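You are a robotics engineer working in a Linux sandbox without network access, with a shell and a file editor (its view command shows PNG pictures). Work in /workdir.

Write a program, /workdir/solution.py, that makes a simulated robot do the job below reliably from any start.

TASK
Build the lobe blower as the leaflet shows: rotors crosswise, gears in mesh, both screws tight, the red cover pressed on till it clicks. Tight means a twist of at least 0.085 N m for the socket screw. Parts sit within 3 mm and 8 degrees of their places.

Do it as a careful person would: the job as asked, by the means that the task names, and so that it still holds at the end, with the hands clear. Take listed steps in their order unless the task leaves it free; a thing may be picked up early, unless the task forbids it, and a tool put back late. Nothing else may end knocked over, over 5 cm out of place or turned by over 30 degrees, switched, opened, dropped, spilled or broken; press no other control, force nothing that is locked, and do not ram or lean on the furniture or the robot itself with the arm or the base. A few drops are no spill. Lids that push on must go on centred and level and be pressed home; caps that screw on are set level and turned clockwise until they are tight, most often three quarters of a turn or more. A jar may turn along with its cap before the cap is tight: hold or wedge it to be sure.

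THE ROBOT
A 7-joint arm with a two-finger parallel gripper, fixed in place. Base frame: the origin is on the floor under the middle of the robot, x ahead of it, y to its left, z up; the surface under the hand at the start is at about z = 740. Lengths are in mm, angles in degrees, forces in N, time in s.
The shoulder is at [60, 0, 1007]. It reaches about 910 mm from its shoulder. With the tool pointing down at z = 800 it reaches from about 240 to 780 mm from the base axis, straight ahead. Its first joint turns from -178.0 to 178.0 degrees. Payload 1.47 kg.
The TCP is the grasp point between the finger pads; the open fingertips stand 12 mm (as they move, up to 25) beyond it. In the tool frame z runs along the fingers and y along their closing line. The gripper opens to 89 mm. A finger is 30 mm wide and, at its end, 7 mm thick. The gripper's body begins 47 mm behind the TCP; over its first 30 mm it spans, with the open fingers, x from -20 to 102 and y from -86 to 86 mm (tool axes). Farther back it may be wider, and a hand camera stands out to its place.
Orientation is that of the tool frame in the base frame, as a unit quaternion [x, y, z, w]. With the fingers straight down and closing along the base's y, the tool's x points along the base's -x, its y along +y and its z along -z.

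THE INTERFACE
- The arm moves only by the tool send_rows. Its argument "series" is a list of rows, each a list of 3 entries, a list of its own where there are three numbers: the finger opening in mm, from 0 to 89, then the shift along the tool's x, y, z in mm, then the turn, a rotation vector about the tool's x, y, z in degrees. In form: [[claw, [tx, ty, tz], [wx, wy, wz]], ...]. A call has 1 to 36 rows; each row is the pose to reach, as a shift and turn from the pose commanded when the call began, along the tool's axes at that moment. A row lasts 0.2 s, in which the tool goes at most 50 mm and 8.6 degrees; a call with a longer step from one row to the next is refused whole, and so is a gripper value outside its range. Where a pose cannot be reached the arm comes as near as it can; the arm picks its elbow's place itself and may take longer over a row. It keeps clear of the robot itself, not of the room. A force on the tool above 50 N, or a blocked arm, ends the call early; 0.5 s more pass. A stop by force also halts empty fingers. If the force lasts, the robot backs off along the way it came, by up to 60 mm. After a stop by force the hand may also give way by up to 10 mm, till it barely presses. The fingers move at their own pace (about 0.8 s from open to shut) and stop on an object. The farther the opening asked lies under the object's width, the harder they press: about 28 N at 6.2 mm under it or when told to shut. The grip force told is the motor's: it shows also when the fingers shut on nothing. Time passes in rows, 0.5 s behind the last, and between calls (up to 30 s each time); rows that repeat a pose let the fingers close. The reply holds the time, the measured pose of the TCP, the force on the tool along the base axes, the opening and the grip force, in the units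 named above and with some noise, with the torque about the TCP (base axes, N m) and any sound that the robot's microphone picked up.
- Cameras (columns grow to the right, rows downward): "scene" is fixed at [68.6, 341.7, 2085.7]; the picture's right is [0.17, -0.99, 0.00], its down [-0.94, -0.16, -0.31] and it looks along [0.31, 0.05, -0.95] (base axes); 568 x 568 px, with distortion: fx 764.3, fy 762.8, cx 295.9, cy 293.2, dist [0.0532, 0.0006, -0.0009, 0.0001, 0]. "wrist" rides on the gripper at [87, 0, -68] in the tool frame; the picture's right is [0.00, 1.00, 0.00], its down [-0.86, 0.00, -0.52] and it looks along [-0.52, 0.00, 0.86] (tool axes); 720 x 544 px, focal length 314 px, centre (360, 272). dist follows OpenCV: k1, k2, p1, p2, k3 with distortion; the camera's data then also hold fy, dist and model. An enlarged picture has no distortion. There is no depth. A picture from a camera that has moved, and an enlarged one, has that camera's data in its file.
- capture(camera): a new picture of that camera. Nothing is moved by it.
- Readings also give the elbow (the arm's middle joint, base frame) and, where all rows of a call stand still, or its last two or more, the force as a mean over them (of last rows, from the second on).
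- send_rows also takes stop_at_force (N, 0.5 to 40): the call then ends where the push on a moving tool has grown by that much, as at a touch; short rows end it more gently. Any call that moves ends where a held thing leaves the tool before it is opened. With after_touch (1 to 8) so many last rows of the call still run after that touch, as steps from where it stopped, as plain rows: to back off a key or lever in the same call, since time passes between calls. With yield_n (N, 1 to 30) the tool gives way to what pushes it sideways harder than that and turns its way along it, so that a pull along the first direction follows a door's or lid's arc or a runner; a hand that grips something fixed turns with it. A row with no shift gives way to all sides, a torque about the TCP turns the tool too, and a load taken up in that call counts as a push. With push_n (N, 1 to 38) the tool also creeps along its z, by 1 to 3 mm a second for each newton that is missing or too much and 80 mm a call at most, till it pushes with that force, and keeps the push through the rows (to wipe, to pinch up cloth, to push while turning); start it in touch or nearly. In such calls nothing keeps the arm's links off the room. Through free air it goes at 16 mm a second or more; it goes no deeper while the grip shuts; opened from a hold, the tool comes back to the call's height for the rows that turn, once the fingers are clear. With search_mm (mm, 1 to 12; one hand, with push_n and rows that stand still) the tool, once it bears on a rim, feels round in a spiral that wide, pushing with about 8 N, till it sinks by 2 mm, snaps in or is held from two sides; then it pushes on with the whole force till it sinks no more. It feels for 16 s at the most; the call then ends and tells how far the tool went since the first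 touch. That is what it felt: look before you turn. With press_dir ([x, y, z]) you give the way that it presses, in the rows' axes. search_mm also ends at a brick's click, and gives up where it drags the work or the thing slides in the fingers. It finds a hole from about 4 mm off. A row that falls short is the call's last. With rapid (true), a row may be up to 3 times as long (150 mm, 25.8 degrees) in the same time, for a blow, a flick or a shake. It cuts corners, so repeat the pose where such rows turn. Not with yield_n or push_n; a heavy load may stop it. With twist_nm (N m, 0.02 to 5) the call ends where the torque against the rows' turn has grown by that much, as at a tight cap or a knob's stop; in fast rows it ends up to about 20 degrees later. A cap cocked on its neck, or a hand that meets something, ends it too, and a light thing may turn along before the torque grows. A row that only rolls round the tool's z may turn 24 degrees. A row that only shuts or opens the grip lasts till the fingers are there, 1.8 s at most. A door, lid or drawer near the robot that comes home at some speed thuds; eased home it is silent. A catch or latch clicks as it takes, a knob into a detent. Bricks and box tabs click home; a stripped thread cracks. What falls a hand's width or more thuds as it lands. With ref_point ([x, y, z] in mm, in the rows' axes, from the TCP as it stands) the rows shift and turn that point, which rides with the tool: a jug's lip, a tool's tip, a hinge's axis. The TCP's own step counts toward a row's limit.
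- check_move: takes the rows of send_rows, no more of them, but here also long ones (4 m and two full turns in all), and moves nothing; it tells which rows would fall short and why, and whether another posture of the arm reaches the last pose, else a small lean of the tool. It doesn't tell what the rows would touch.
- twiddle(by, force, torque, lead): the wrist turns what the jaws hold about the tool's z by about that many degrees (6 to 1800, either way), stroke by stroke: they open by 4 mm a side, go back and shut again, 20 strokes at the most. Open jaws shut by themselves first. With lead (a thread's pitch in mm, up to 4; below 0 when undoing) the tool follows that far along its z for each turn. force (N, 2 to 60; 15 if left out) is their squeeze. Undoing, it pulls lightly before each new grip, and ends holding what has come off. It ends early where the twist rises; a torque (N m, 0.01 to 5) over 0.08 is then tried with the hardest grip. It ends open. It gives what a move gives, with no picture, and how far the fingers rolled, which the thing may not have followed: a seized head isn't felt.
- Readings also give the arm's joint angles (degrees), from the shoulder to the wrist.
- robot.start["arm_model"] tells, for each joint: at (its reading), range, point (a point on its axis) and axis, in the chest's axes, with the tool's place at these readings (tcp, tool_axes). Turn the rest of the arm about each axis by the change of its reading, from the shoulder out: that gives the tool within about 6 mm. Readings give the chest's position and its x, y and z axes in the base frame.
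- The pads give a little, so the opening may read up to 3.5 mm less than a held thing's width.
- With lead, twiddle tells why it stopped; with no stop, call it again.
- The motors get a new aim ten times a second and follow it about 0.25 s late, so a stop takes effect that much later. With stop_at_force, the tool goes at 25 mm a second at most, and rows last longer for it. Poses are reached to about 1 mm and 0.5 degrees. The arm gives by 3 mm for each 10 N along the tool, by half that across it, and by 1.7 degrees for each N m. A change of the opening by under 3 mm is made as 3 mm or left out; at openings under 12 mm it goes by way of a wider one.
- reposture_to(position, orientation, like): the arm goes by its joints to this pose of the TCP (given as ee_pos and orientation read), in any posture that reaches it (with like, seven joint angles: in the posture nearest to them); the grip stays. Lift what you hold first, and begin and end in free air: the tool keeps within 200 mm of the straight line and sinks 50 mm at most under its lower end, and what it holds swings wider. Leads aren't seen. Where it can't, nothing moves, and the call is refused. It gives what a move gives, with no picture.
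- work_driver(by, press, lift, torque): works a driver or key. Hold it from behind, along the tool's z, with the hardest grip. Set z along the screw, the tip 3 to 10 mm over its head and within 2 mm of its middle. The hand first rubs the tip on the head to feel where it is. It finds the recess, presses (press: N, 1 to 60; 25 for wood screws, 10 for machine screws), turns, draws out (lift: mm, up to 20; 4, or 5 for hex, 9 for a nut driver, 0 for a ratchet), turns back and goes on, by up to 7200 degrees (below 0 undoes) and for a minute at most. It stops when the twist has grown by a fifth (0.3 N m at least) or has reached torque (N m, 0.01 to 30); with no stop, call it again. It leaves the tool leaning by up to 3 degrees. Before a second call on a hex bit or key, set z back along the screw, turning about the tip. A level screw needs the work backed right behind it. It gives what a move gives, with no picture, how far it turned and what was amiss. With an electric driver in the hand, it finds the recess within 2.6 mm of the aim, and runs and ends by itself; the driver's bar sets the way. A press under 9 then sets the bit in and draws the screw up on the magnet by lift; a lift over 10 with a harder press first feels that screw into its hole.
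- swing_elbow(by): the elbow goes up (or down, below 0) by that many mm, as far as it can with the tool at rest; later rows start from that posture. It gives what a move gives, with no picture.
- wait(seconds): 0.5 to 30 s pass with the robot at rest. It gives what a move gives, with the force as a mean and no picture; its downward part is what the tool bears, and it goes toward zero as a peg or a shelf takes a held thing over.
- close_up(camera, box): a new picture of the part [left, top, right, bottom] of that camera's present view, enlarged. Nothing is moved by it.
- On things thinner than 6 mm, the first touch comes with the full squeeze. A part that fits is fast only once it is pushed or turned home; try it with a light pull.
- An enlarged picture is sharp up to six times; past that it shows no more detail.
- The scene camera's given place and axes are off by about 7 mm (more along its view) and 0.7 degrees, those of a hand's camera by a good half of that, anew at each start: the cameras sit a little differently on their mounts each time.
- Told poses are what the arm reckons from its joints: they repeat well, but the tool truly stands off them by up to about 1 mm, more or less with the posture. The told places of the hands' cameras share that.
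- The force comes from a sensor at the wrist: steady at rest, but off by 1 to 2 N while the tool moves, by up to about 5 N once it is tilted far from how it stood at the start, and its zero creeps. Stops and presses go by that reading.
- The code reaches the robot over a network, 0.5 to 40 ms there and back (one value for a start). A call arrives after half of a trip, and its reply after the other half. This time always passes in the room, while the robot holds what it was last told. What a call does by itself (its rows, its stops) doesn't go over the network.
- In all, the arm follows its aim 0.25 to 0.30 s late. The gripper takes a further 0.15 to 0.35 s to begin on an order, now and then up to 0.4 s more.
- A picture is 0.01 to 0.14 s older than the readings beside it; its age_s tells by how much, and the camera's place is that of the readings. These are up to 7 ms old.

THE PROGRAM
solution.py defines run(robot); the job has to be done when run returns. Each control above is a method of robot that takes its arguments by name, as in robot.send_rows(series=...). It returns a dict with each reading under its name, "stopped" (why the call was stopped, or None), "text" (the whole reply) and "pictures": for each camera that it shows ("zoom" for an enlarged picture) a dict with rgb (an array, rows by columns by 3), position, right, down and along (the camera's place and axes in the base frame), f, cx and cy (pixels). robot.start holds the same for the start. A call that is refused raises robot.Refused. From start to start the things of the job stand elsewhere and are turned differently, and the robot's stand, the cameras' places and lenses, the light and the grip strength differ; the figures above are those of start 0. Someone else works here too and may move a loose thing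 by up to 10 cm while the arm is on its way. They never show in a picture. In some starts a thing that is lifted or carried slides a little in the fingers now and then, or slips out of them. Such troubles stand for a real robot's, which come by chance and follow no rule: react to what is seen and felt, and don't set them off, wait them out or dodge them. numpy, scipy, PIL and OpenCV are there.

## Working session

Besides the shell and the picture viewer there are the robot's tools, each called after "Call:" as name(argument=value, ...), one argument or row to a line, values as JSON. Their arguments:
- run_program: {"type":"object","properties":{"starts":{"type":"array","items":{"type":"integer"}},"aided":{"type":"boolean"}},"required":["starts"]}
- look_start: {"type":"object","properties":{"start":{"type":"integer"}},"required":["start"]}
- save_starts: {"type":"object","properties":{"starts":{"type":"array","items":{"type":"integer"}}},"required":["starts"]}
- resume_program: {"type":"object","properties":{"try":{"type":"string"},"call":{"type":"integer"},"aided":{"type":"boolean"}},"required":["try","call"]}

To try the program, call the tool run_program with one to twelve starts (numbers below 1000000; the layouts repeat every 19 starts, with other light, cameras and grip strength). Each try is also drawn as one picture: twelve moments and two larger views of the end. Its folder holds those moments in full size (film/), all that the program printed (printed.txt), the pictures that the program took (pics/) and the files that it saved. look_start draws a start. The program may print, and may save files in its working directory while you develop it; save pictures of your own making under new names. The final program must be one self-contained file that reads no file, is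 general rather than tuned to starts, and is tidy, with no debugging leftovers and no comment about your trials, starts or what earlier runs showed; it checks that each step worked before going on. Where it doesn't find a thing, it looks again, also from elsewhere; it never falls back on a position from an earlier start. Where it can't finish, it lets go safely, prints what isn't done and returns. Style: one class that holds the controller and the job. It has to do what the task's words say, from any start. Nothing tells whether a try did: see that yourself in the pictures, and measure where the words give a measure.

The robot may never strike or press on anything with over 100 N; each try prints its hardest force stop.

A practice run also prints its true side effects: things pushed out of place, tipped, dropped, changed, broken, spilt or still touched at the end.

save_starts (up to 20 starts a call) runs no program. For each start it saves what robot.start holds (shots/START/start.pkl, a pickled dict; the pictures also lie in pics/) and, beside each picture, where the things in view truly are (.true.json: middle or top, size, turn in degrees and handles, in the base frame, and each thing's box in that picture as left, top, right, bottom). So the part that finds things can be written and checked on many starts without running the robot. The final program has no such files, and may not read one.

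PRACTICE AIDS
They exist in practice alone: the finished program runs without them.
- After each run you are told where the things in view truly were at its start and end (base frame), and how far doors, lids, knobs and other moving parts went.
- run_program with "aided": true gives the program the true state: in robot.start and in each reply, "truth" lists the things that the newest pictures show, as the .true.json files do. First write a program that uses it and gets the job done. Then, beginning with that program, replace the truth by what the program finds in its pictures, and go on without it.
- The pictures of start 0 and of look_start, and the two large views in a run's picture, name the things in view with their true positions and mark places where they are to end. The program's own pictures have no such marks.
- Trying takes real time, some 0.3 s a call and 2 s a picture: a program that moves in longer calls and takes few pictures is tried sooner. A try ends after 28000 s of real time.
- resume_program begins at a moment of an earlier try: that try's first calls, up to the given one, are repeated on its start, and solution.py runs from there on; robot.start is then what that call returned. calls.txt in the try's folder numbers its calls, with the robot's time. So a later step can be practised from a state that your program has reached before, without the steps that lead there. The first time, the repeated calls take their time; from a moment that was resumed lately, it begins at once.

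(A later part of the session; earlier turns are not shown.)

```bash
cd /workdir; cat src/e_class.py
```

```text
# ---------------------------------------------------------------------------------- the job


class BlowerBuilder:
    """Drives the robot and builds the blower. A step that doesn't work raises RuntimeError."""

    def __init__(self, robot):
        self.robot = robot
        self.eye = EYE
        self.eye_offsets = []
        self.table = 740.0
        self.things = []
        self.base = None
        self.overview = []
        self.held = self.grip = self.width = self.fitting = None
        self.opening = 89.0
        self.clicked = False
        self.read(robot.start)
        self.aim = self.tool

    # ---------------------------------------------------------------------------- moving

    def read(self, reply):
        self.reply = reply
        self.tool = frame(reply["ee_pos"], Rotation.from_quat(reply["orientation"]).as_rotvec(degrees=True))
        self.wrench = np.r_[reply["wrist_force"], 1000 * np.array(reply["wrist_torque"])]
        self.clicked |= bool(re.search(r"heard:.*(snap|click)", reply.get("text", "")))
        if self.held:
            self.held.pose = self.tool @ self.grip
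            if reply["opening"] < 0.45 * self.width or "left the tool" in (reply.get("stopped") or ""):
                part, self.held, self.aim = self.held, None, self.tool
                part.pose, part.lost = flat(*part.pose[:2, 3], self.table), True
                raise RuntimeError(f"the {part.kind} slipped out of the fingers")

    def send(self, poses, **options):
        """Runs through tool poses, one a row; tells whether the robot stopped before their end."""
        for first in range(0, len(poses), 36):
            part = poses[first:first + 36]
            steps = [inv(self.aim) @ pose for pose in part]
            rows = [[float(self.opening), step[:3, 3].tolist(), turn_of(step).tolist()] for step in steps]
            self.read(self.robot.send_rows(series=rows, **options))
            self.aim = self.tool if self.reply["stopped"] else part[-1]
            if self.reply["stopped"]:
                return True
        return False

    def straight(self, goal, step=30.0, **options):
        distance, angle = apart(self.aim, goal)
        count = int(max(distance / step, angle / 8)) + 1
        return self.send([between(self.aim, goal, k / count) for k in range(1, count + 1)] + [goal], **options)

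    def rest(self):
        """Stands still for a moment and tells the load on the tool."""
        self.send([self.aim] * 2)
        return self.wrench

    def working_point(self):
        """The foot of what is held, or else the fingertips, in tool axes."""
        return self.grip[:3, 3] if self.held else fingertip(self.opening) * UP

    def worth_correcting(self, error):
        """An error of the tool's pose, with a tilt too small for the joints put as a shift of the working point."""
        if norm(error[3:]) > np.radians(0.7):
            return error
        return np.r_[error[:3] + np.cross(error[3:], self.tool[:3, :3] @ self.working_point()), 0, 0, 0]

    def settle(self, goal, tolerance=0.4):
        """Corrects what is left between the told pose and the goal."""
        for _ in range(5):
            error = self.worth_correcting(offset_of(self.tool, goal))
            if norm(error[:2]) < tolerance and abs(error[2]) < 2 * tolerance and not error[3:].any():
                break
            self.aim = with_offset(goal, 0.8 * error)
            self.straight(goal)

    def press(self, goal, force, tare, step=2.0):
        """Pushes straight down to goal, or till the push reaches force; tells how far short it stopped.

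        The arm gives sideways and tips under load, so each step aims off by what it is about to give."""
        give, stuck = compliance(goal), 0.0
        push = np.r_[UP, np.cross(goal[:3, :3] @ self.working_point(), UP)]
        slack = self.worth_correcting(offset_of(self.tool, self.aim) - give @ (self.wrench - tare))
        for _ in range(70):
            borne, height = self.wrench - tare, self.tool[2, 3]
            if height - goal[2, 3] < 0.3 or borne[2] > force or norm(borne[:3]) > 46:
                break
            slack += 0.6 * self.worth_correcting(offset_of(self.tool, self.aim) - give @ borne - slack)
            slack[2] = height - self.aim[2, 3] - (give @ push)[2] * borne[2]
            stride = step * (1 + 0.6 * (stuck > 0.8)) if stuck > 0.3 else min(step, height - goal[2, 3] + 0.2)
            target = shifted(goal, (height - (1 - stuck) * stride - goal[2, 3]) * UP)
            wanted = min(borne[2] + stuck * stride / give[2, 2], force + 1.5) * push
            command = with_offset(target, -give @ wanted - slack)
            if self.send([between(self.aim, command, 0.5), command, command]):
                break
            stuck = np.clip(1 - (height - self.tool[2, 3]) / stride, 0, 1)
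        return self.tool[2, 3] - goal[2, 3]

    def ease(self, tare):
        """Takes the load off the tool where it stands."""
        self.straight(with_offset(self.aim, compliance(self.tool) @ (self.wrench - tare) * 0.5), 8)
        self.straight(self.tool, 8)

    def set_opening(self, opening):
        self.opening = float(np.clip(opening, 0, 89))
        self.rest()

    def rise(self):
        """Goes straight up till the hand and its load are clear of the parts."""
        goal = self.above(self.tool, self.load())
        self.aim = self.tool
        self.straight(between(self.tool, goal, min(1, 25 / max(apart(self.tool, goal)[0], 1))), 6)
        self.straight(goal, 20)

    def repose(self, goal):
        """Goes to a pose by the joints, and so into the posture that the plans count on."""
        self.read(self.robot.reposture_to(position=goal[:3, 3].tolist(), like=posture(goal).joints.tolist(),
                                          orientation=Rotation.from_matrix(goal[:3, :3]).as_quat().tolist()))
        self.aim = goal

    def travel(self, goal):
        """Goes to a pose in free air, round all that is known."""
        route = self.route(self.tool, goal, self.load())
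        if route is None:
            raise RuntimeError("there is no free way")
        if self.send(route) or apart(self.tool, goal)[0] > 15:
            raise RuntimeError("the arm was stopped on its way")
        if abs(self.reply["joint angles"][2]) > 10:
            self.read(self.robot.swing_elbow(by=80))
        self.settle(goal, 1.5)

    # -------------------------------------------------------------------------- planning

    def load(self):
        return self.held and (self.held.kind, self.grip)

    def the(self, kind):
        return next(thing for thing in self.things if thing.kind == kind)

    def others(self, *without):
        """The things on the bench whose places are known."""
        return [thing for thing in self.things if not thing.lost and not any(thing is t for t in (self.held, *without))]

    def cloud(self, *without):
        """Points on all that stands on the bench."""
        return np.vstack([np.zeros((1, 3))] + [moved(t.pose, MODELS[t.kind].points) for t in self.others(*without)])

    def lowest(self, tool, opening, load=None):
        """Height over the bench of the lowest point of the hand and its load."""
        points = moved(tool, corners(hand(round(opening))).reshape(-1, 3))
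        if load:
            points = np.vstack([points, moved(tool @ load[1], MODELS[load[0]].points)])
        return points[:, 2].min() - self.table

    def above(self, tool, load=None):
        """The pose straight above, from which the hand and its load can travel."""
        tops = [t.pose[2, 3] + MODELS[t.kind].height + 8 - self.table for t in self.others()
                if t.kind != "leaflet" and norm(t.pose[:2, 3] - tool[:2, 3]) < 70]
        return shifted(tool, max(max([CRUISE] + tops) - self.lowest(tool, 20, load), 0) * UP)

    def room(self, tool, opening, cloud, load=None):
        """Least distance of the arm, the hand and its load from the cloud; negative out of reach."""
        arm = posture(tool)
        if arm is None:
            return -99.0
        least, local = 30.0, moved(inv(tool), cloud)
        near = local[(abs(local - (20, 0, -135)) < (120, 120, 195)).all(1)]
        if len(near):
            least = min(least, gap(near, hand(round(opening))).min())
        if load:
            local, shape = moved(inv(load[1]), local), MODELS[load[0]]
            near = local[norm(local, axis=1) < shape.size + 30]
            if len(near):
                least = min(least, gap(near, shape.solids).min())
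        tall = cloud[cloud[:, 2] > min(arm.wrist[2], arm.elbow[2]) - 110]
        if len(tall):
            link = np.linspace(arm.elbow, arm.wrist, 10)
            least = min(least, norm(tall[:, None] - link, axis=2).min() - 80)
        return least

    def berth(self, kind, pose, grip, opening, cloud):
        """The hand's room when it holds a part at a pose, and on the way straight up from there."""
        tool = pose @ inv(grip)
        top = self.above(tool, (kind, grip))
        if not posture(tool) or not posture(top) or self.lowest(tool, opening - 8) < 0.7:
            return -99.0
        least = self.room(tool, opening, cloud)
        if least < 0:
            return least
        return min(least, *(self.room(between(tool, top, share), opening, cloud) for share in (0.2, 0.5, 1)))

    def best_seat(self, kind, seat, grip, width, cloud, sweep=0, period=None):
        """Of the turns in which a part suits its seat, the handiest one and its worth; negative if none will do.

        With sweep the hand also needs room to turn clockwise that far."""
        best = (-1.0, seat)
        for turn in range(0, 360, period or (15 if sweep else MODELS[kind].period or 15)):
            poses = [seat @ flat(yaw=turn - part) for part in np.unique(np.linspace(0, sweep, 4))]
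            arms = [posture(pose @ inv(grip)) for pose in poses]
            if not all(arms) or np.ptp([arm.joints[6] for arm in arms]) > 180:
                continue
            strain = max(abs(arm.joints[6]) / 150 + abs(arm.joints[4]) / 40 + 20 / arm.joints[5] for arm in arms)
            if 9 - strain > best[0]:
                room = min(self.berth(kind, pose, grip, width + 6, cloud) for pose in poses)
                if room > 0.4:
                    best = max(best, (min(room, 4) + 5 - strain, poses[0]), key=lambda choice: choice[0])
        return best

    def route(self, start, goal, load=None):
        """Rows that lead from start to goal: straight on if that is free, else higher up and nearer in."""
        cloud, opening = self.cloud(), self.width if load else max(self.opening, self.reply["opening"])
        first, last = polar(start), polar(goal)
        ends = [self.room(pose, opening, cloud, load) for pose in (start, goal)]
        needed = min(14, min(ends) - 1) if min(ends) > -90 else 5
        floor = min(self.lowest(start, opening, load), self.lowest(goal, opening, load), CRUISE) - 8
        for radius, rise in sorted(product((900, 620, 540, 460, 380), (0, 30, 70, 120, 200)),
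                                   key=lambda way: way[1] + 0.3 * (900 - way[0])):
            for keep in (1, 0):
                stations = [first, last]
                for index, end in ((1, first), (-1, last)):
                    if rise or radius < 900:
                        over = end * (1, 1, 1, 1, keep, keep)
                        over[1:3] = min(end[1], radius), max(first[2], last[2]) + rise
                        stations.insert(index, over)
                rows = self.rows_through(stations)
                checks = [between(a, b, share) for a, b in zip(rows, rows[1:]) for share in (0.5, 1)]
                if all(map(posture, checks[3:])) and all(
                        self.lowest(pose, opening, load) > floor and self.room(pose, opening, cloud, load) > needed
                        for pose in checks[3::5] + checks[3:]):
                    return rows[1:]
        return None

    @staticmethod
    def rows_through(stations):
        rows = [from_polar(*stations[0])]
        for start, end in zip(stations, stations[1:]):
            fine = [from_polar(*values) for values in np.linspace(start, end, 9)]
            count = int(8 * max(max(d / 40, a / 8) for d, a in map(apart, fine, fine[1:]))) + 1
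            rows += [from_polar(*values) for values in np.linspace(start, end, count + 1)[1:]] + fine[-1:]
        return rows

    def choose_grasp(self, part, seats, sweep=0):
        """The grasp and opening with which a part can go to its seats, or else be stood or laid in a handier place."""
        cloud = self.cloud(part)
        near = cloud[norm(cloud[:, :2] - part.pose[:2, 3], axis=1) < 400]
        options = []
        for index, grasp in enumerate(GRASPS[part.kind]):
            tool = part.pose @ inv(grasp.grip)
            if posture(tool) and tool[2, 2] < -0.5:
                options.append((grasp.cost + abs(polar(tool)[3] - polar(self.tool)[3]) / 150
                                + abs(posture(tool).joints[6]) / 150 + 4 * part.failed.count(index), index, grasp))
        for aim in ("seat", "stand", "lay"):
            best, spots = (np.inf,), [] if aim == "seat" else self.spots(part, aim == "lay")
            for cost, index, grasp in sorted(options, key=lambda option: option[0]):
                if cost > best[0] - 2 or aim == "seat" and not grasp.fits:
                    continue
                for opening in (min(grasp.width + 16, 89), grasp.width + 8):
                    room = self.berth(part.kind, part.pose, grasp.grip, opening, near)
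                    if room > 6:
                        break
                cost += 2 * (10 - min(room, 10)) + (opening < grasp.width + 9)
                if room < 0.8 or cost > best[0] - 2:
                    continue
                if aim == "seat":
                    worth = min(self.best_seat(part.kind, seat, grasp.grip, grasp.width, cloud, sweep)[0]
                                for seat in seats)
                else:
                    worth = -1 if self.parking(part, spots, grasp.grip, grasp.width) is None else 7
                if worth > 0 and cost + 9 - worth < best[0]:
                    best = (cost + 9 - worth, index, opening)
            if len(best) > 1:
                return best[1:]
        raise RuntimeError(f"there is no way to take the {part.kind}")

    def spots(self, part, lying=False):
        """Poses in which a part may be put down: in its rack, or on a free stretch of the bench within easy reach."""
        if part.kind in RACKS and not lying:
            return [part.home]
        if lying and part.kind not in LYING:
            return []
        rest = LYING[part.kind][0] if lying else np.eye(4)
        grid = [flat(*from_polar(azimuth, radius, self.table, 0)[:3, 3], azimuth)
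                for azimuth in range(-90, 91, 4) for radius in range(340, 521 if lying else 641, 25)]
        places = np.array(grid)[:, :3, 3]
        radius = norm(moved(rest, MODELS[part.kind].points)[:, :2], axis=1).max()
        around = np.array([places + (radius + 25) * heading(angle) for angle in range(0, 360, 30)])
        on_bench = np.sort(likeness(self.overview, self.eye, "bench", around), axis=0)[2] > 0.4
        cloud = self.cloud(part)
        space = cKDTree(cloud[:, :2]).query(places[:, :2])[0] - radius
        order = np.argsort(norm(places - part.pose[:3, 3], axis=1) / 15 - np.minimum(space, 60))
        spots = [grid[k] for k in order if on_bench[k] and space[k] > 8]
        if not lying:
            return spots[:12]
        raising = [grasp for grasp in GRASPS[part.kind] if grasp.raises]
        spots = (spot @ flat(yaw=turn) @ rest for spot in spots[:40] for turn in BOTH_WAYS)
        return list(islice((spot for spot in spots if any(
            self.berth(part.kind, spot, grasp.grip, grasp.width + 10, cloud) > 6 for grasp in raising)), 8))

    def parking(self, part, spots, grip, width):
        """The first of these spots, turned as suits the hand, at which a part that is so held can be put down."""
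        cloud = self.cloud(part)
        for spot in spots:
            for period in (360,) if tilt_of(spot) > 45 else (360, 180) if part.kind == "key" else (15,):
                worth, pose = self.best_seat(part.kind, spot, grip, width, cloud, period=period)
                if worth > 0:
                    return pose
        return None
```

```bash
cd /workdir; cat src/f_look.py
```

```text
    # --------------------------------------------------------------------------- looking

    def picture(self, points=None, thing=None):
        """A wrist picture, enlarged to take in these points if any are given."""
        if points is None:
            picture = self.robot.capture(camera="wrist")["pictures"]["wrist"]
        else:
            pixels = project(LENS, self.tool @ self.eye, points)
            low, high = np.clip(pixels.min(0), 0, LENS.size), np.clip(pixels.max(0), 0, LENS.size)
            half = LENS.size * np.clip(((high - low) / LENS.size).max(), 1 / 6, 1) / 2
            middle = np.clip((low + high) / 2, half, LENS.size - half)
            box = np.r_[middle - half, middle + half].round().astype(int).tolist()
            picture = self.robot.close_up(camera="wrist", box=box)["pictures"]["zoom"]
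        axes = Rotation.from_matrix(np.c_[picture["right"], picture["down"], picture["along"]])
        told = frame(picture["position"], axes.as_rotvec(degrees=True)) @ inv(EYE)
        self.eye_offsets.append(self.tool[:3, 3] - told[:3, 3])
        tool = shifted(told, np.median(self.eye_offsets, axis=0))
        return make_view(picture, tool, self.blockers(tool, thing))

    def blockers(self, tool, thing=None):
        """The posed solids that can stand between the camera and a thing."""
        found = [(tool, hand(round(min(self.reply["opening"] + 1, 89)))[:10])]
        if self.held and self.held is not thing:
            found.append((tool @ self.grip, MODELS[self.held.kind].solids))
        return found + [(other.pose, MODELS[other.kind].solids) for other in self.others(thing)]

    def close_up(self, thing, margin=8.0):
        box = moved(thing.pose, corners(MODELS[thing.kind].solids).reshape(-1, 3))
        return self.picture(np.vstack([box + margin * heading(angle) for angle in range(0, 360, 45)]), thing)

    def free(self, poses):
        """Those of the tool poses that are well clear of everything and that the arm can get to."""
        cloud = self.cloud()
        return (pose for pose in poses if self.room(pose, self.width if self.held else self.opening, cloud, self.load()) > 10
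                and self.route(self.tool, pose, self.load()) is not None)

    def vantages(self, point, height=150, spins=range(-135, 136, 45)):
        """Free tool poses from which the camera sees a point, the nearest first."""
        azimuth, radius = polar(flat(*point))[:2]
        poses = [from_polar(azimuth, np.clip(radius, 300, 650) - inward, self.table + height, spin) @ flat(-25)
                 for inward in (0, 70, 140) for spin in sorted(spins, key=lambda spin: abs(spin - polar(self.tool)[3]))]
        return self.free(poses)

    def scan(self, spin=90):
        """Pictures of the whole bench from high up, taken round the robot both ways till the bench ends."""
        views, first = [], np.clip(polar(self.tool)[0], -75, 75)
        for way in (-1, 1):
            for azimuth in np.arange(first + 25 * (way > 0), 101 * way, 25 * way):
                self.travel(from_polar(azimuth, 500, self.table + 340, spin))
                views.append(self.picture())
                ray = [[from_polar(azimuth + 10 * way, radius, self.table, 0)[:3, 3] for radius in range(250, 850, 20)]]
                if likeness(views[-1:], self.eye, "bench", np.array(ray)).mean() < 0.05:
                    break
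        return views

    def sightings(self, views, kind, area=BENCH, rest=None, count=4):
        """What may be things of a kind in the pictures, other than those that are known, best first."""
        others = [thing for thing in self.others() if RACKS.get(thing.kind) != kind]
        if kind in RACKS and rest is None:
            racks = [thing for thing in others if thing.kind == RACKS[kind]]
            others = [thing for thing in others if thing.kind == kind]
            if kind != "key":
                return [pin for rack in racks for pin in pins(views, self.eye, kind, rack)
                        if all(apart(pin.pose, other.pose)[0] > 15 for other in others)][:count]
        return [thing for thing in candidates(views, self.eye, kind, self.table, area, others, rest, count)
                if thing.merit > 0.04]

    def take_stock(self, kinds):
        """Notes where the things of these kinds stand; those that don't show count as lost."""
        for kind in kinds:
            self.things = [thing for thing in self.things if thing.kind != kind]
            found = self.sightings(self.overview, kind, count=STOCK[kind] + 3)
            for index in range(STOCK[kind]):
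                pose = found[index].pose if index < len(found) else flat(*self.tool[:2, 3], self.table)
                self.things.append(SimpleNamespace(kind=kind, pose=pose, home=pose, lost=index >= len(found),
                                                   seat=None, failed=[]))

    def survey(self):
        """Finds all things on the bench."""
        self.straight(shifted(self.tool, max(self.table + 360 - self.tool[2, 3], 0) * UP))
        self.repose(from_polar(np.clip(polar(self.tool)[0], -75, 75), 500, self.table + 340, 90))
        for spin in (90, -90):
            self.overview += self.scan(spin)
            if self.eye is EYE:
                self.take_stock(["leaflet", "base", "key"])
                self.base = self.the("base")
                self.calibrate()
            self.take_stock([kind for kind in STOCK if kind != "base"])
            if not any(thing.lost for thing in self.things):
                return
        for kind in ("dowel rack", "screw rack"):
            self.find(self.the(kind))

    def calibrate(self):
        """Finds how the camera truly sits on the hand from views of the base with the hand turned and leaned."""
        self.find(self.base, 190)
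        middle, views = moved(self.base.pose, (0, 0, 25)), []
        azimuth = polar(self.base.pose)[0]
        for spin, lean, height, back in ((-150, 0, 130, 0), (-75, 0, 130, 0), (0, 0, 130, 0), (75, 0, 130, 0),
                                         (150, 0, 130, 0), (90, 0, 200, 90), (90, -25, 135, 40), (90, 20, 135, -40),
                                         (-90, 0, 120, 70), (-90, 20, 135, -40)):
            poses = [flat(*middle + (height + rise) * UP - inward * heading(azimuth) - back * heading(azimuth + spin),
                          azimuth + spin) @ FINGERS_DOWN @ frame(turn=(0, lean, 0))
                     for inward, rise in product((0, 40, 80, 120), (0, 30))]
            for pose in islice(self.free(poses), 1):
                self.travel(pose)
                views.append(self.close_up(self.base, 14))
        eye, pose, error = fit_eye(views, self.eye, self.base.pose)
        if len(views) < 5 or error > 0.25:
            raise RuntimeError("the camera couldn't be calibrated")
        self.eye, self.table = eye, pose[2, 3]
        self.base.pose = flat(*pose[:3, 3], yaw_of(pose) + 90 * (1 - out_side(views, eye, pose)))

    def spot(self, thing, reach=8.0):
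        """Measures a thing from where the hand is; tells whether it is there."""
        view, kind, shape = self.close_up(thing, reach + 5), thing.kind, MODELS[thing.kind]
        upright = tilt_of(thing.pose) < 20
        turn = np.clip(300 / shape.size, 1.5, 4) * (shape.period > 0 or not upright)
        pose, lean = thing.pose, 1.5 if kind in RACKS or not upright else 0.02
        for share in (1, 0.3):
            turns = np.arange(0, 180, 3) if kind == "gear" else np.unique(np.arange(-3, 4) * turn * share)
            pose = align([view], self.eye, kind, pose, reach * share, turns, reach * share / 7)[1]
        spread = (2, 2, 0.2 if self.eye is not EYE else 4, lean, lean, turn + 0.01)
        pose, agree = fit([view], self.eye, kind, pose, spread, (1.5, 0.7), inv(pose) @ flat(*pose[:3, 3]))
        if agree < 0.55:
            return False
        if thing is self.base:
            self.move_base(pose)
        thing.pose, thing.lost = pose, False
        return True

    def move_base(self, pose):
        """Notes a new pose of the base and of all that is fitted to it."""
        shift = pose @ inv(self.base.pose)
        for thing in self.things:
            if thing is self.base or thing.seat is not None:
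                thing.pose = shift @ thing.pose

    def inspect(self, thing, height=150, looks=2):
        """Goes to look at a thing, from more than one side if need be; tells whether it is there."""
        for spins in islice(((-90, -45, 0, 45, 90), (-135, 135), (0,)), looks):
            for pose in islice(self.vantages(thing.pose[:3, 3], height, spins), 1):
                self.travel(pose)
                if self.spot(thing, 12):
                    return True
        return False

    def find(self, thing, height=150):
        """Makes sure where a thing is: looks at its place, then round that place, then all over the bench."""
        if not self.held:
            self.opening = 89.0
        if not thing.lost and self.inspect(thing, height):
            return
        thing.lost, place, views = True, thing.pose[:3, 3].copy(), []
        for spin in (-100, 0, 100):
            for pose in islice(self.vantages(place, 250, (spin, spin + 30, spin - 30)), 1):
                self.travel(pose)
                views.append(self.picture())
        if views and self.recognise(thing, views, [(centre - 200, centre + 200) for centre in place[:2]], height):
            return
        for spin in (90, -90):
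            if self.recognise(thing, self.scan(spin), BENCH, height):
                return
        raise RuntimeError(f"the {thing.kind} is nowhere to be seen")

    def recognise(self, thing, views, area, height):
        """Takes a close look at what may be a lost thing in the pictures; tells whether it was found."""
        place = thing.pose
        for rest in [None] + LYING.get(thing.kind, []):
            for sighting in self.sightings(views, thing.kind, area, rest)[:2]:
                if thing is self.base:
                    self.move_base(sighting.pose @ flat(yaw=180 * (abs(wrap(yaw_of(sighting.pose) - yaw_of(place))) > 90)))
                else:
                    thing.pose = sighting.pose
                if self.inspect(thing, height, 1):
                    return True
        return False

    def measure_grip(self):
        """Finds how the held part sits in the fingers now; tells whether it could be made out.

        One picture hardly tells a shift along the line of sight, so the part is taken either to have kept
        its height in the fingers or to have slid straight up or down in them."""
        kind, view = self.held.kind, self.close_up(self.held, 14)
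        start, pads = view.tool @ self.grip, view.tool @ flat(z=fingertip(self.width) - 6)
        pivot = inv(start) @ pads @ frame(turn=(0, np.degrees(np.arctan2(pads[2, 0], pads[2, 2])), 0))
        pose, agree = fit([view], self.eye, kind, start, (0.7, 0.3, 0.05, 0.3, 0.7, 1), (1.5, 0.7), pivot)
        merit = agree - 0.06 * max(abs((moved(pose, point) - moved(start, point)) @ (start @ pivot)[:3, 0])
                                   for point in (pivot[:3, 3], np.zeros(3)))
        slides = np.arange(-10, 10.1, 0.5)[:, None] * UP
        for turns, doubt in (((0,), 0.05), (range(-30, 31, 2), 0.15)):
            best = (-1.0,)
            for turn in turns:
                turned = start @ pivot @ frame(turn=(0, turn, 0)) @ inv(pivot)
                scores = match(view, self.eye, kind, turned, slides, 0.8)[0] - 0.003 * (abs(slides[:, 2]) + abs(turn))
                best = max(best, (scores.max(), shifted(turned, slides[scores.argmax()])), key=lambda found: found[0])
            slid, better = fit([view], self.eye, kind, best[1], (0.05, 0.3, 2, 0.3, 0.1 + len(turns) / 15, 1), (1.5, 0.7), pivot)
            if better - doubt > merit and apart(start, slid)[0] > 2:
                pose, agree, merit = slid, better, better - doubt
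            if agree > 0.65:
                break
        if agree > 0.45:
            self.grip = inv(view.tool) @ pose
        return agree > 0.45
```

```bash
cd /workdir; cat src/g_job.py src/h_run.py
```

```text
    # -------------------------------------------------------------------------- handling

    def attempt(self, action, *arguments, tries=7):
        """Does a step, and takes it up again from a safe pose each time that something goes wrong."""
        for count in range(1, tries + 1):
            try:
                if count > 1:
                    self.back_off()
                if count == 4:
                    self.review()
                return action(*arguments)
            except (RuntimeError, self.robot.Refused) as trouble:
                if count == tries:
                    raise
                print(f"Trying again, as {trouble}.")

    def review(self):
        """Looks at all loose things again, as any of them may have been moved."""
        if self.held:
            self.park()
        for thing in self.others():
            if thing.kind in GRASPS and thing.seat is None:
                self.find(thing)

    def back_off(self):
        """Frees the hand and takes it up, with what it holds."""
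        self.aim = self.tool
        if not self.held:
            self.set_opening(max(self.opening, self.reply["opening"] + 6))
        self.rise()

    def fetch(self, part, seats, sweep=0):
        """Takes a part so that it can go to all these seats, by way of a handier place if need be."""
        for _ in range(8):
            if self.held:
                if self.held is part and self.fitting and all(
                        self.best_seat(part.kind, seat, self.grip, self.width, self.cloud(), sweep)[0] > 0
                        for seat in seats):
                    return
                self.park()
            if part.lost:
                self.find(part)
            planned = part.pose
            index, opening = self.choose_grasp(part, seats, sweep)
            goal = part.pose @ inv(GRASPS[part.kind][index].grip)
            top = self.above(goal)
            self.opening = opening
            self.travel(next(self.free([self.above(goal @ flat(z=-apart(goal, top)[0]))]), top))
            if not self.spot(part):
                self.find(part)
            elif all(np.less(apart(planned, part.pose), (3, 5))):
                self.grasp(part, index)
        raise RuntimeError(f"the {part.kind} couldn't be taken")

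    def grasp(self, part, index):
        """Comes straight down on a part, takes hold of it and lifts it."""
        grasp = GRASPS[part.kind][index]
        goal = part.pose @ inv(grasp.grip)
        part.failed.append(index)
        if apart(part.pose, part.home)[0] < 8:
            part.home = flat(*part.pose[:3, 3], yaw_of(part.pose))
        self.travel(self.above(goal))
        self.descend(shifted(goal, 2 * UP))
        self.settle(goal, 0.6)
        self.set_opening(0)
        if not -4.5 < self.reply["opening"] - grasp.width < 3:
            raise RuntimeError(f"the fingers missed the {part.kind}")
        self.held, self.width, self.fitting = part, grasp.width, grasp.fits
        self.grip = shifted(grasp.grip, (inv(self.tool) @ part.pose - grasp.grip)[:3, 3] * (1, 0, 1))
        self.rise()
        self.measure_grip()

    def holding(self, pose, foot):
        """The tool's pose that has the held part over a pose, with its foot at this height over the bench."""
        return shifted(pose, (self.table + foot - pose[2, 3]) * UP) @ inv(self.grip)

    def hover(self, pose, foot):
        """Brings the held part straight down to just over a height; tells the load on the tool there."""
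        self.travel(self.above(self.holding(pose, foot + 9), self.load()))
        self.descend(self.holding(pose, foot + 9))
        self.measure_grip()
        self.descend(self.holding(pose, foot + 4))
        self.settle(self.holding(pose, foot + 3))
        return self.rest()

    def descend(self, goal):
        """Goes straight to a pose near the parts, ready to stop at a touch."""
        if self.straight(goal, 5, stop_at_force=6) and apart(self.tool, goal)[0] > 3:
            raise RuntimeError("the hand met something on its way down")

    def lower(self, pose, gates, feel=6, push=6, twist=0, entry=np.zeros(3)):
        """Puts the held part down at a pose, feeling its way in at each gate; tells how far short it stays."""
        foot = pose[2, 3] - self.table
        tare = self.hover(shifted(pose, entry), [*gates, foot][0])
        for gate, below in zip(gates, [*gates[1:], foot]):
            for nudge in nudges(twist, gate == gates[0]):
                aim = shifted(pose @ nudge, entry * (gate == gates[0]))
                self.straight(self.holding(aim, self.held.pose[2, 3] - self.table))
                if self.press(self.holding(aim, gate - 4.5), feel, tare) < 1:
                    break
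                self.straight(shifted(self.tool, 2.5 * UP))
            else:
                raise RuntimeError(f"the {self.held.kind} doesn't go in")
            pose = pose @ (flat(*nudge[:3, 3]) if self.held.kind in ("rotor", "gear") else nudge)
            if gate - below > 10 and push < 15:
                self.straight(self.holding(pose, below + 3), 3, stop_at_force=5)
        short = self.press(self.holding(pose, foot - 1.5), push, tare) - 1.5
        self.ease(tare)
        return short

    def release(self):
        """Opens the fingers and takes them up and away."""
        part, self.held = self.held, None
        part.failed = []
        self.set_opening(self.width + 6)
        self.rise()

    def park(self):
        """Stands the held part in its rack or on the bench."""
        part = self.held
        self.measure_grip()
        for lying in (False, True):
            pose = self.parking(part, self.spots(part, lying), self.grip, self.width)
            if pose is not None:
                break
        else:
            raise RuntimeError(f"there is no place to put the {part.kind}")
        gates = (MODELS[RACKS[part.kind]].height,) if part.kind in RACKS and not lying else ()
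        if gates:
            hole = SimpleNamespace(kind=HOLES[part.kind], pose=flat(*pose[:2, 3], self.table + gates[0]))
            self.travel(self.above(pose @ inv(self.grip), self.load()))
            self.spot(hole)
            pose = shifted(pose, (hole.pose - pose)[:3, 3] * (1, 1, 0))
        if self.lower(pose, gates, push=4) > 4:
            raise RuntimeError(f"the {part.kind} doesn't come down")
        part.pose = pose
        self.release()

    # -------------------------------------------------------------------------- building

    def sight_base(self, tool):
        """Measures the base afresh from beside the pose in which the hand is to work."""
        ahead = heading(yaw_of(tool))
        tool = self.above(shifted(tool, (self.base.pose[:3, 3] - tool[:3, 3]) * (1, 1, 0)), self.load())
        places = [(-30, 110), (-30, -110), (-100, 0)]
        if not self.held or MODELS[self.held.kind].solids[0, 3] < 20:
            places.insert(0, (-50, 0))
        poses = [shifted(tool, x * ahead + y * np.cross(UP, ahead) + rise * UP) for rise in (8, 25) for x, y in places]
        for pose in islice(self.free(poses), 2):
            self.travel(pose)
            if self.spot(self.base):
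                break
        else:
            self.find(self.base, self.tool[2, 3] - self.table + 40)

    def seat_for(self, seat, sweep=0):
        """The pose in which the held part best goes to a seat on the base, after a fresh look at the base."""
        for fresh in (False, True):
            worth, pose = self.best_seat(self.held.kind, self.base.pose @ seat, self.grip, self.width, self.cloud(), sweep)
            if worth < 0:
                raise RuntimeError(f"the {self.held.kind} can't reach its place as it is held")
            if not fresh:
                self.sight_base(pose @ inv(self.grip))
        return pose

    def install(self, step):
        """Puts a part in its place on the base, presses it home and makes sure that it sits there."""
        if step.part is None:
            step.part = min((thing for thing in self.things if thing.kind == step.kind and thing.seat is None),
                            key=lambda thing: (thing.lost, apart(thing.pose, self.base.pose)[0]))
        part = step.part
        if part.seat is None:
            self.fetch(part, [self.base.pose @ step.drop])
            pose = self.seat_for(step.drop)
            self.clicked = False
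            short = self.lower(pose, step.gates, step.feel, step.push, step.twist, step.entry * self.base.pose[:3, 0])
            if short > (4 if step.kind == "screw" else 1.5) and step.tips is None:
                if short > 10 or step.kind == "screw" or self.standing(part, step.seat) > 1.3:
                    raise RuntimeError(f"the {step.kind} doesn't go home")
                short = 0
            if step.kind == "casing":
                self.draw_near()
            part.seat = step.seat
            part.pose = self.base.pose @ shifted(step.drop, max(short, 0) * UP)
            self.release()
        if step.kind in ("bearing", "dowel"):
            return self.press_home(part, step.tips)
        if step.kind == "screw":
            self.run_down(part)
        if self.sits(part):
            return
        if step.tips is not None:
            self.press_home(part, step.tips)
        if step.tips is None or not self.sits(part):
            raise RuntimeError(f"the {step.kind} doesn't sit in its place")

    def draw_near(self):
        """Slides the base by the casing towards the robot, if the far screw would be out of the key's reach."""
        azimuth, radius = max((polar(self.base.pose @ flat(*hole))[:2] for hole in SCREW_HOLES), key=lambda p: p[1])
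        cloud = self.cloud(*(thing for thing in self.things if thing is self.base or thing.seat is not None))
        for way in np.arange(min(radius - 660, 42), 8, -5):
            shift = -way * heading(azimuth)
            if gap(moved(inv(shifted(self.base.pose, shift)), cloud), MODELS["base"].solids).min() > 12:
                start = self.tool
                self.straight(shifted(self.aim, shift), 3, stop_at_force=25)
                self.straight(self.tool)
                self.move_base(shifted(self.base.pose, (self.tool[:3, 3] - start[:3, 3]) * (1, 1, 0)))
                return

    def standing(self, part, seat):
        """How far over a seat on the base a part shows from where the hand is; infinite if it doesn't show."""
        seat = self.base.pose @ seat
        view = self.close_up(part, 12)
        rises = np.arange(-2, 16, 0.5)
        rise = rises[match(view, self.eye, part.kind, seat, rises[:, None] * UP, 0.5)[0].argmax()]
        pose, agree = max((fit([view], self.eye, part.kind, shifted(seat, start * UP), (0.4, 0.4, 2, 0.3, 0.3, 1), (1.5, 0.7))
                           for start in (rise, 0)), key=lambda found: found[1])
        return pose[2, 3] - seat[2, 3] if agree > 0.45 else np.inf

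    def sits(self, part):
        """Whether a part shows in its place; the cover also has to have clicked."""
        if part.kind == "cover" and not self.clicked:
            return False
        rise = self.standing(part, part.seat)
        if rise > 1.3:
            self.sight_base(self.tool)
            rise = min(rise, self.standing(part, part.seat))
        if np.isfinite(rise):
            part.pose = self.base.pose @ shifted(part.seat, rise * (rise > 1.3) * UP)
        return rise < (2.5 if part.kind == "rotor" else 1.3)

    def over(self, part, height, yaw, opening):
        """The upright tool pose with the fingertips on a part's axis, this high over the bench."""
        return flat(*part.pose[:2, 3], self.table + height + fingertip(opening), yaw) @ FINGERS_DOWN

    def press_home(self, part, opening):
        """Presses a part down with the fingertips till it bears on its seat."""
        top = part.seat[2, 3] + MODELS[part.kind].height
        goal = self.over(part, top, yaw_of(self.tool), opening)
        near = shifted(goal, (max(part.pose[2, 3] - self.table - part.seat[2, 3], 0) + 4) * UP)
        self.opening = opening
        self.travel(self.above(goal))
        self.rest()
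        self.straight(near, 5, stop_at_force=5)
        self.settle(self.aim)
        tare = self.rest()
        self.press(shifted(goal, 0.5 * UP), 44, tare, 1.3)
        force = 44 if part.kind == "cover" and not self.clicked else min(self.wrench[2] - tare[2] + 6, 44)
        short = self.press(shifted(goal, -2.5 * UP), force, tare, 1.3) - 2.5
        self.ease(tare)
        part.pose = self.base.pose @ shifted(part.seat, max(short, 0) * UP)
        self.rise()
        if short > 1.5:
            raise RuntimeError(f"the {part.kind} doesn't go home")

    # ---------------------------------------------------------------------------- screws

    def roll(self, pose_at, start, end, **options):
        """Runs through the poses for angles from start to end, which differ by a turn about the tool's z."""
        angles = np.linspace(start, end, int(abs(end - start) / 22) + 2)
        return self.send([pose_at(angle) for angle in (*angles[1:], end)], **options)

    def run_down(self, screw):
        """Turns a screw in with the fingers till its head is down, opening them only where they clear the boss."""
        side = yaw_of(self.base.pose) + np.degrees(np.arctan2(SCREW_HOLES[1][1], SCREW_HOLES[1][0] - PITCH))
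        stroke, start = max(((stroke, side + turn) for stroke in (90, 180, 270) for turn in range(0, 360, 90)
                             if self.can_turn([self.over(screw, 84, side + turn - part, 10) for part in range(0, stroke + 1, 45)])),
                            default=(0, 0))
        if not stroke:
            raise RuntimeError("the screw is out of the fingers' reach")
        self.opening = 16.0
        self.travel(self.above(self.over(screw, 84, start, 10)))
        left, stops = min(screw.pose[2, 3] - self.table - screw.seat[2, 3], 8), 0
        while stops < 2 and left > -2.5:
            height = 73.2 + np.clip(left - 1.8, 0, 4)
            self.straight(self.over(screw, height, start, 10), 4, stop_at_force=8)
            self.settle(self.over(screw, height, start, 10), 0.6)
            self.set_opening(0)
            if not 6 < self.reply["opening"] < 13:
                raise RuntimeError("the fingers missed the screw")
            stopped = self.roll(lambda angle: self.over(screw, max(height - (start - angle) / 360, 73), angle, 10),
                                start, start - stroke, twist_nm=0.06)
            turned = (start + 5 - yaw_of(self.tool)) % 360 - 5
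            left, stops = left - turned / 360, stops + 1 if stopped and turned < 90 else int(stopped)
            self.set_opening(16)
            self.straight(self.over(screw, 84, start - turned, 10))
            self.roll(lambda angle: self.over(screw, 84, angle, 10), start - turned, start)
        screw.pose = self.base.pose @ screw.seat
        self.rise()

    @staticmethod
    def can_turn(poses):
        arms = [posture(pose) for pose in poses]
        return all(arms) and abs(np.diff([arm.joints[6] for arm in arms])).max() < 180

    def tighten(self, key, screw):
        """Sets the key into a screw's head and turns it clockwise till the screw is tight."""
        sockets = [self.base.pose @ shifted(part.seat, 56 * UP) for part in self.things if part.kind == "screw"]
        self.fetch(key, sockets, KEY_SWEEP)
        seat = self.seat_for(shifted(screw.seat, 56 * UP), KEY_SWEEP)
        for nudge in [np.eye(4)] + nudges(0, False):
            tare = self.hover(seat @ nudge, 77)
            self.press(self.holding(seat @ nudge, 70), 6, tare, 1.5)
            tight = self.stroke()
            self.straight(shifted(self.aim, 10 * UP), 4)
            if tight:
                return self.rise()
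        raise RuntimeError("the key doesn't take the screw")

    def stroke(self):
        """Turns the key clockwise through its sweep; tells whether it met a tight screw.

        The sensor's zero wanders as the hand turns, so a twist counts only if it falls off on the way back."""
        free, turned = self.turn_key(0), 0
        while turned < KEY_SWEEP:
            peak, turned = self.turn_key(-4), turned + 4
            if peak - free > TIGHT:
                free, last = peak, np.inf
                while last - free > 15:
                    last, free, turned = free, self.turn_key(4), turned - 4
                    if peak - free > 0.75 * TIGHT:
                        return True
        self.turn_key(4)
        return False

    def turn_key(self, angle):
        """Turns the key about its bit and tells the twist on it."""
        axis = flat(*self.held.pose[:3, 3])
        goal = axis @ flat(yaw=angle) @ inv(axis) @ self.aim
        self.send([between(self.aim, goal, 0.5)] + [goal] * 3)
        return self.wrench[5] + np.cross(self.tool[:3, 3] - axis[:3, 3], self.wrench[:3])[2]

    def put_back(self, key):
        """Returns the key to its rack."""
        if self.held is not key:
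            self.fetch(key, [key.home])
        self.park()

    # ------------------------------------------------------------------------------- run

    def build(self):
        """Does the whole job; where it can't, it lets go and prints what is left."""
        lower_works, screws, upper_works = plan()
        tasks = [("find the parts", self.survey, ())]
        tasks += [(f"fit a {step.kind}", self.install, (step,)) for step in lower_works + screws]
        tasks += [("tighten a screw", lambda step: self.tighten(self.the("key"), step.part), (step,)) for step in screws]
        tasks += [("put the key back", lambda: self.put_back(self.the("key")), ())]
        tasks += [(f"fit a {step.kind}", self.install, (step,)) for step in upper_works]
        for index, (_, action, arguments) in enumerate(tasks):
            try:
                self.attempt(action, *arguments)
            except (RuntimeError, self.robot.Refused) as trouble:
                print(f"Giving up, as {trouble}. Not done: {', '.join(task[0] for task in tasks[index:])}.")
                break
        else:
            print("The blower is built.")
        self.withdraw()

    def withdraw(self):
        """Puts down what is still held and takes the hand clear."""
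        for action in (self.back_off, self.park, self.back_off, self.park, self.set_down):
            try:
                if self.held or action == self.back_off:
                    action()
            except (RuntimeError, self.robot.Refused) as trouble:
                print(f"Letting go another way, as {trouble}.")
        self.straight(shifted(self.tool, 60 * UP))

    def set_down(self):
        """Lets the held part go on whatever is under it."""
        self.aim = self.tool
        self.straight(shifted(self.tool, -self.lowest(self.tool, self.width, self.load()) * UP), 5, stop_at_force=4)
        self.release()


def run(robot):
    BlowerBuilder(robot).build()
```

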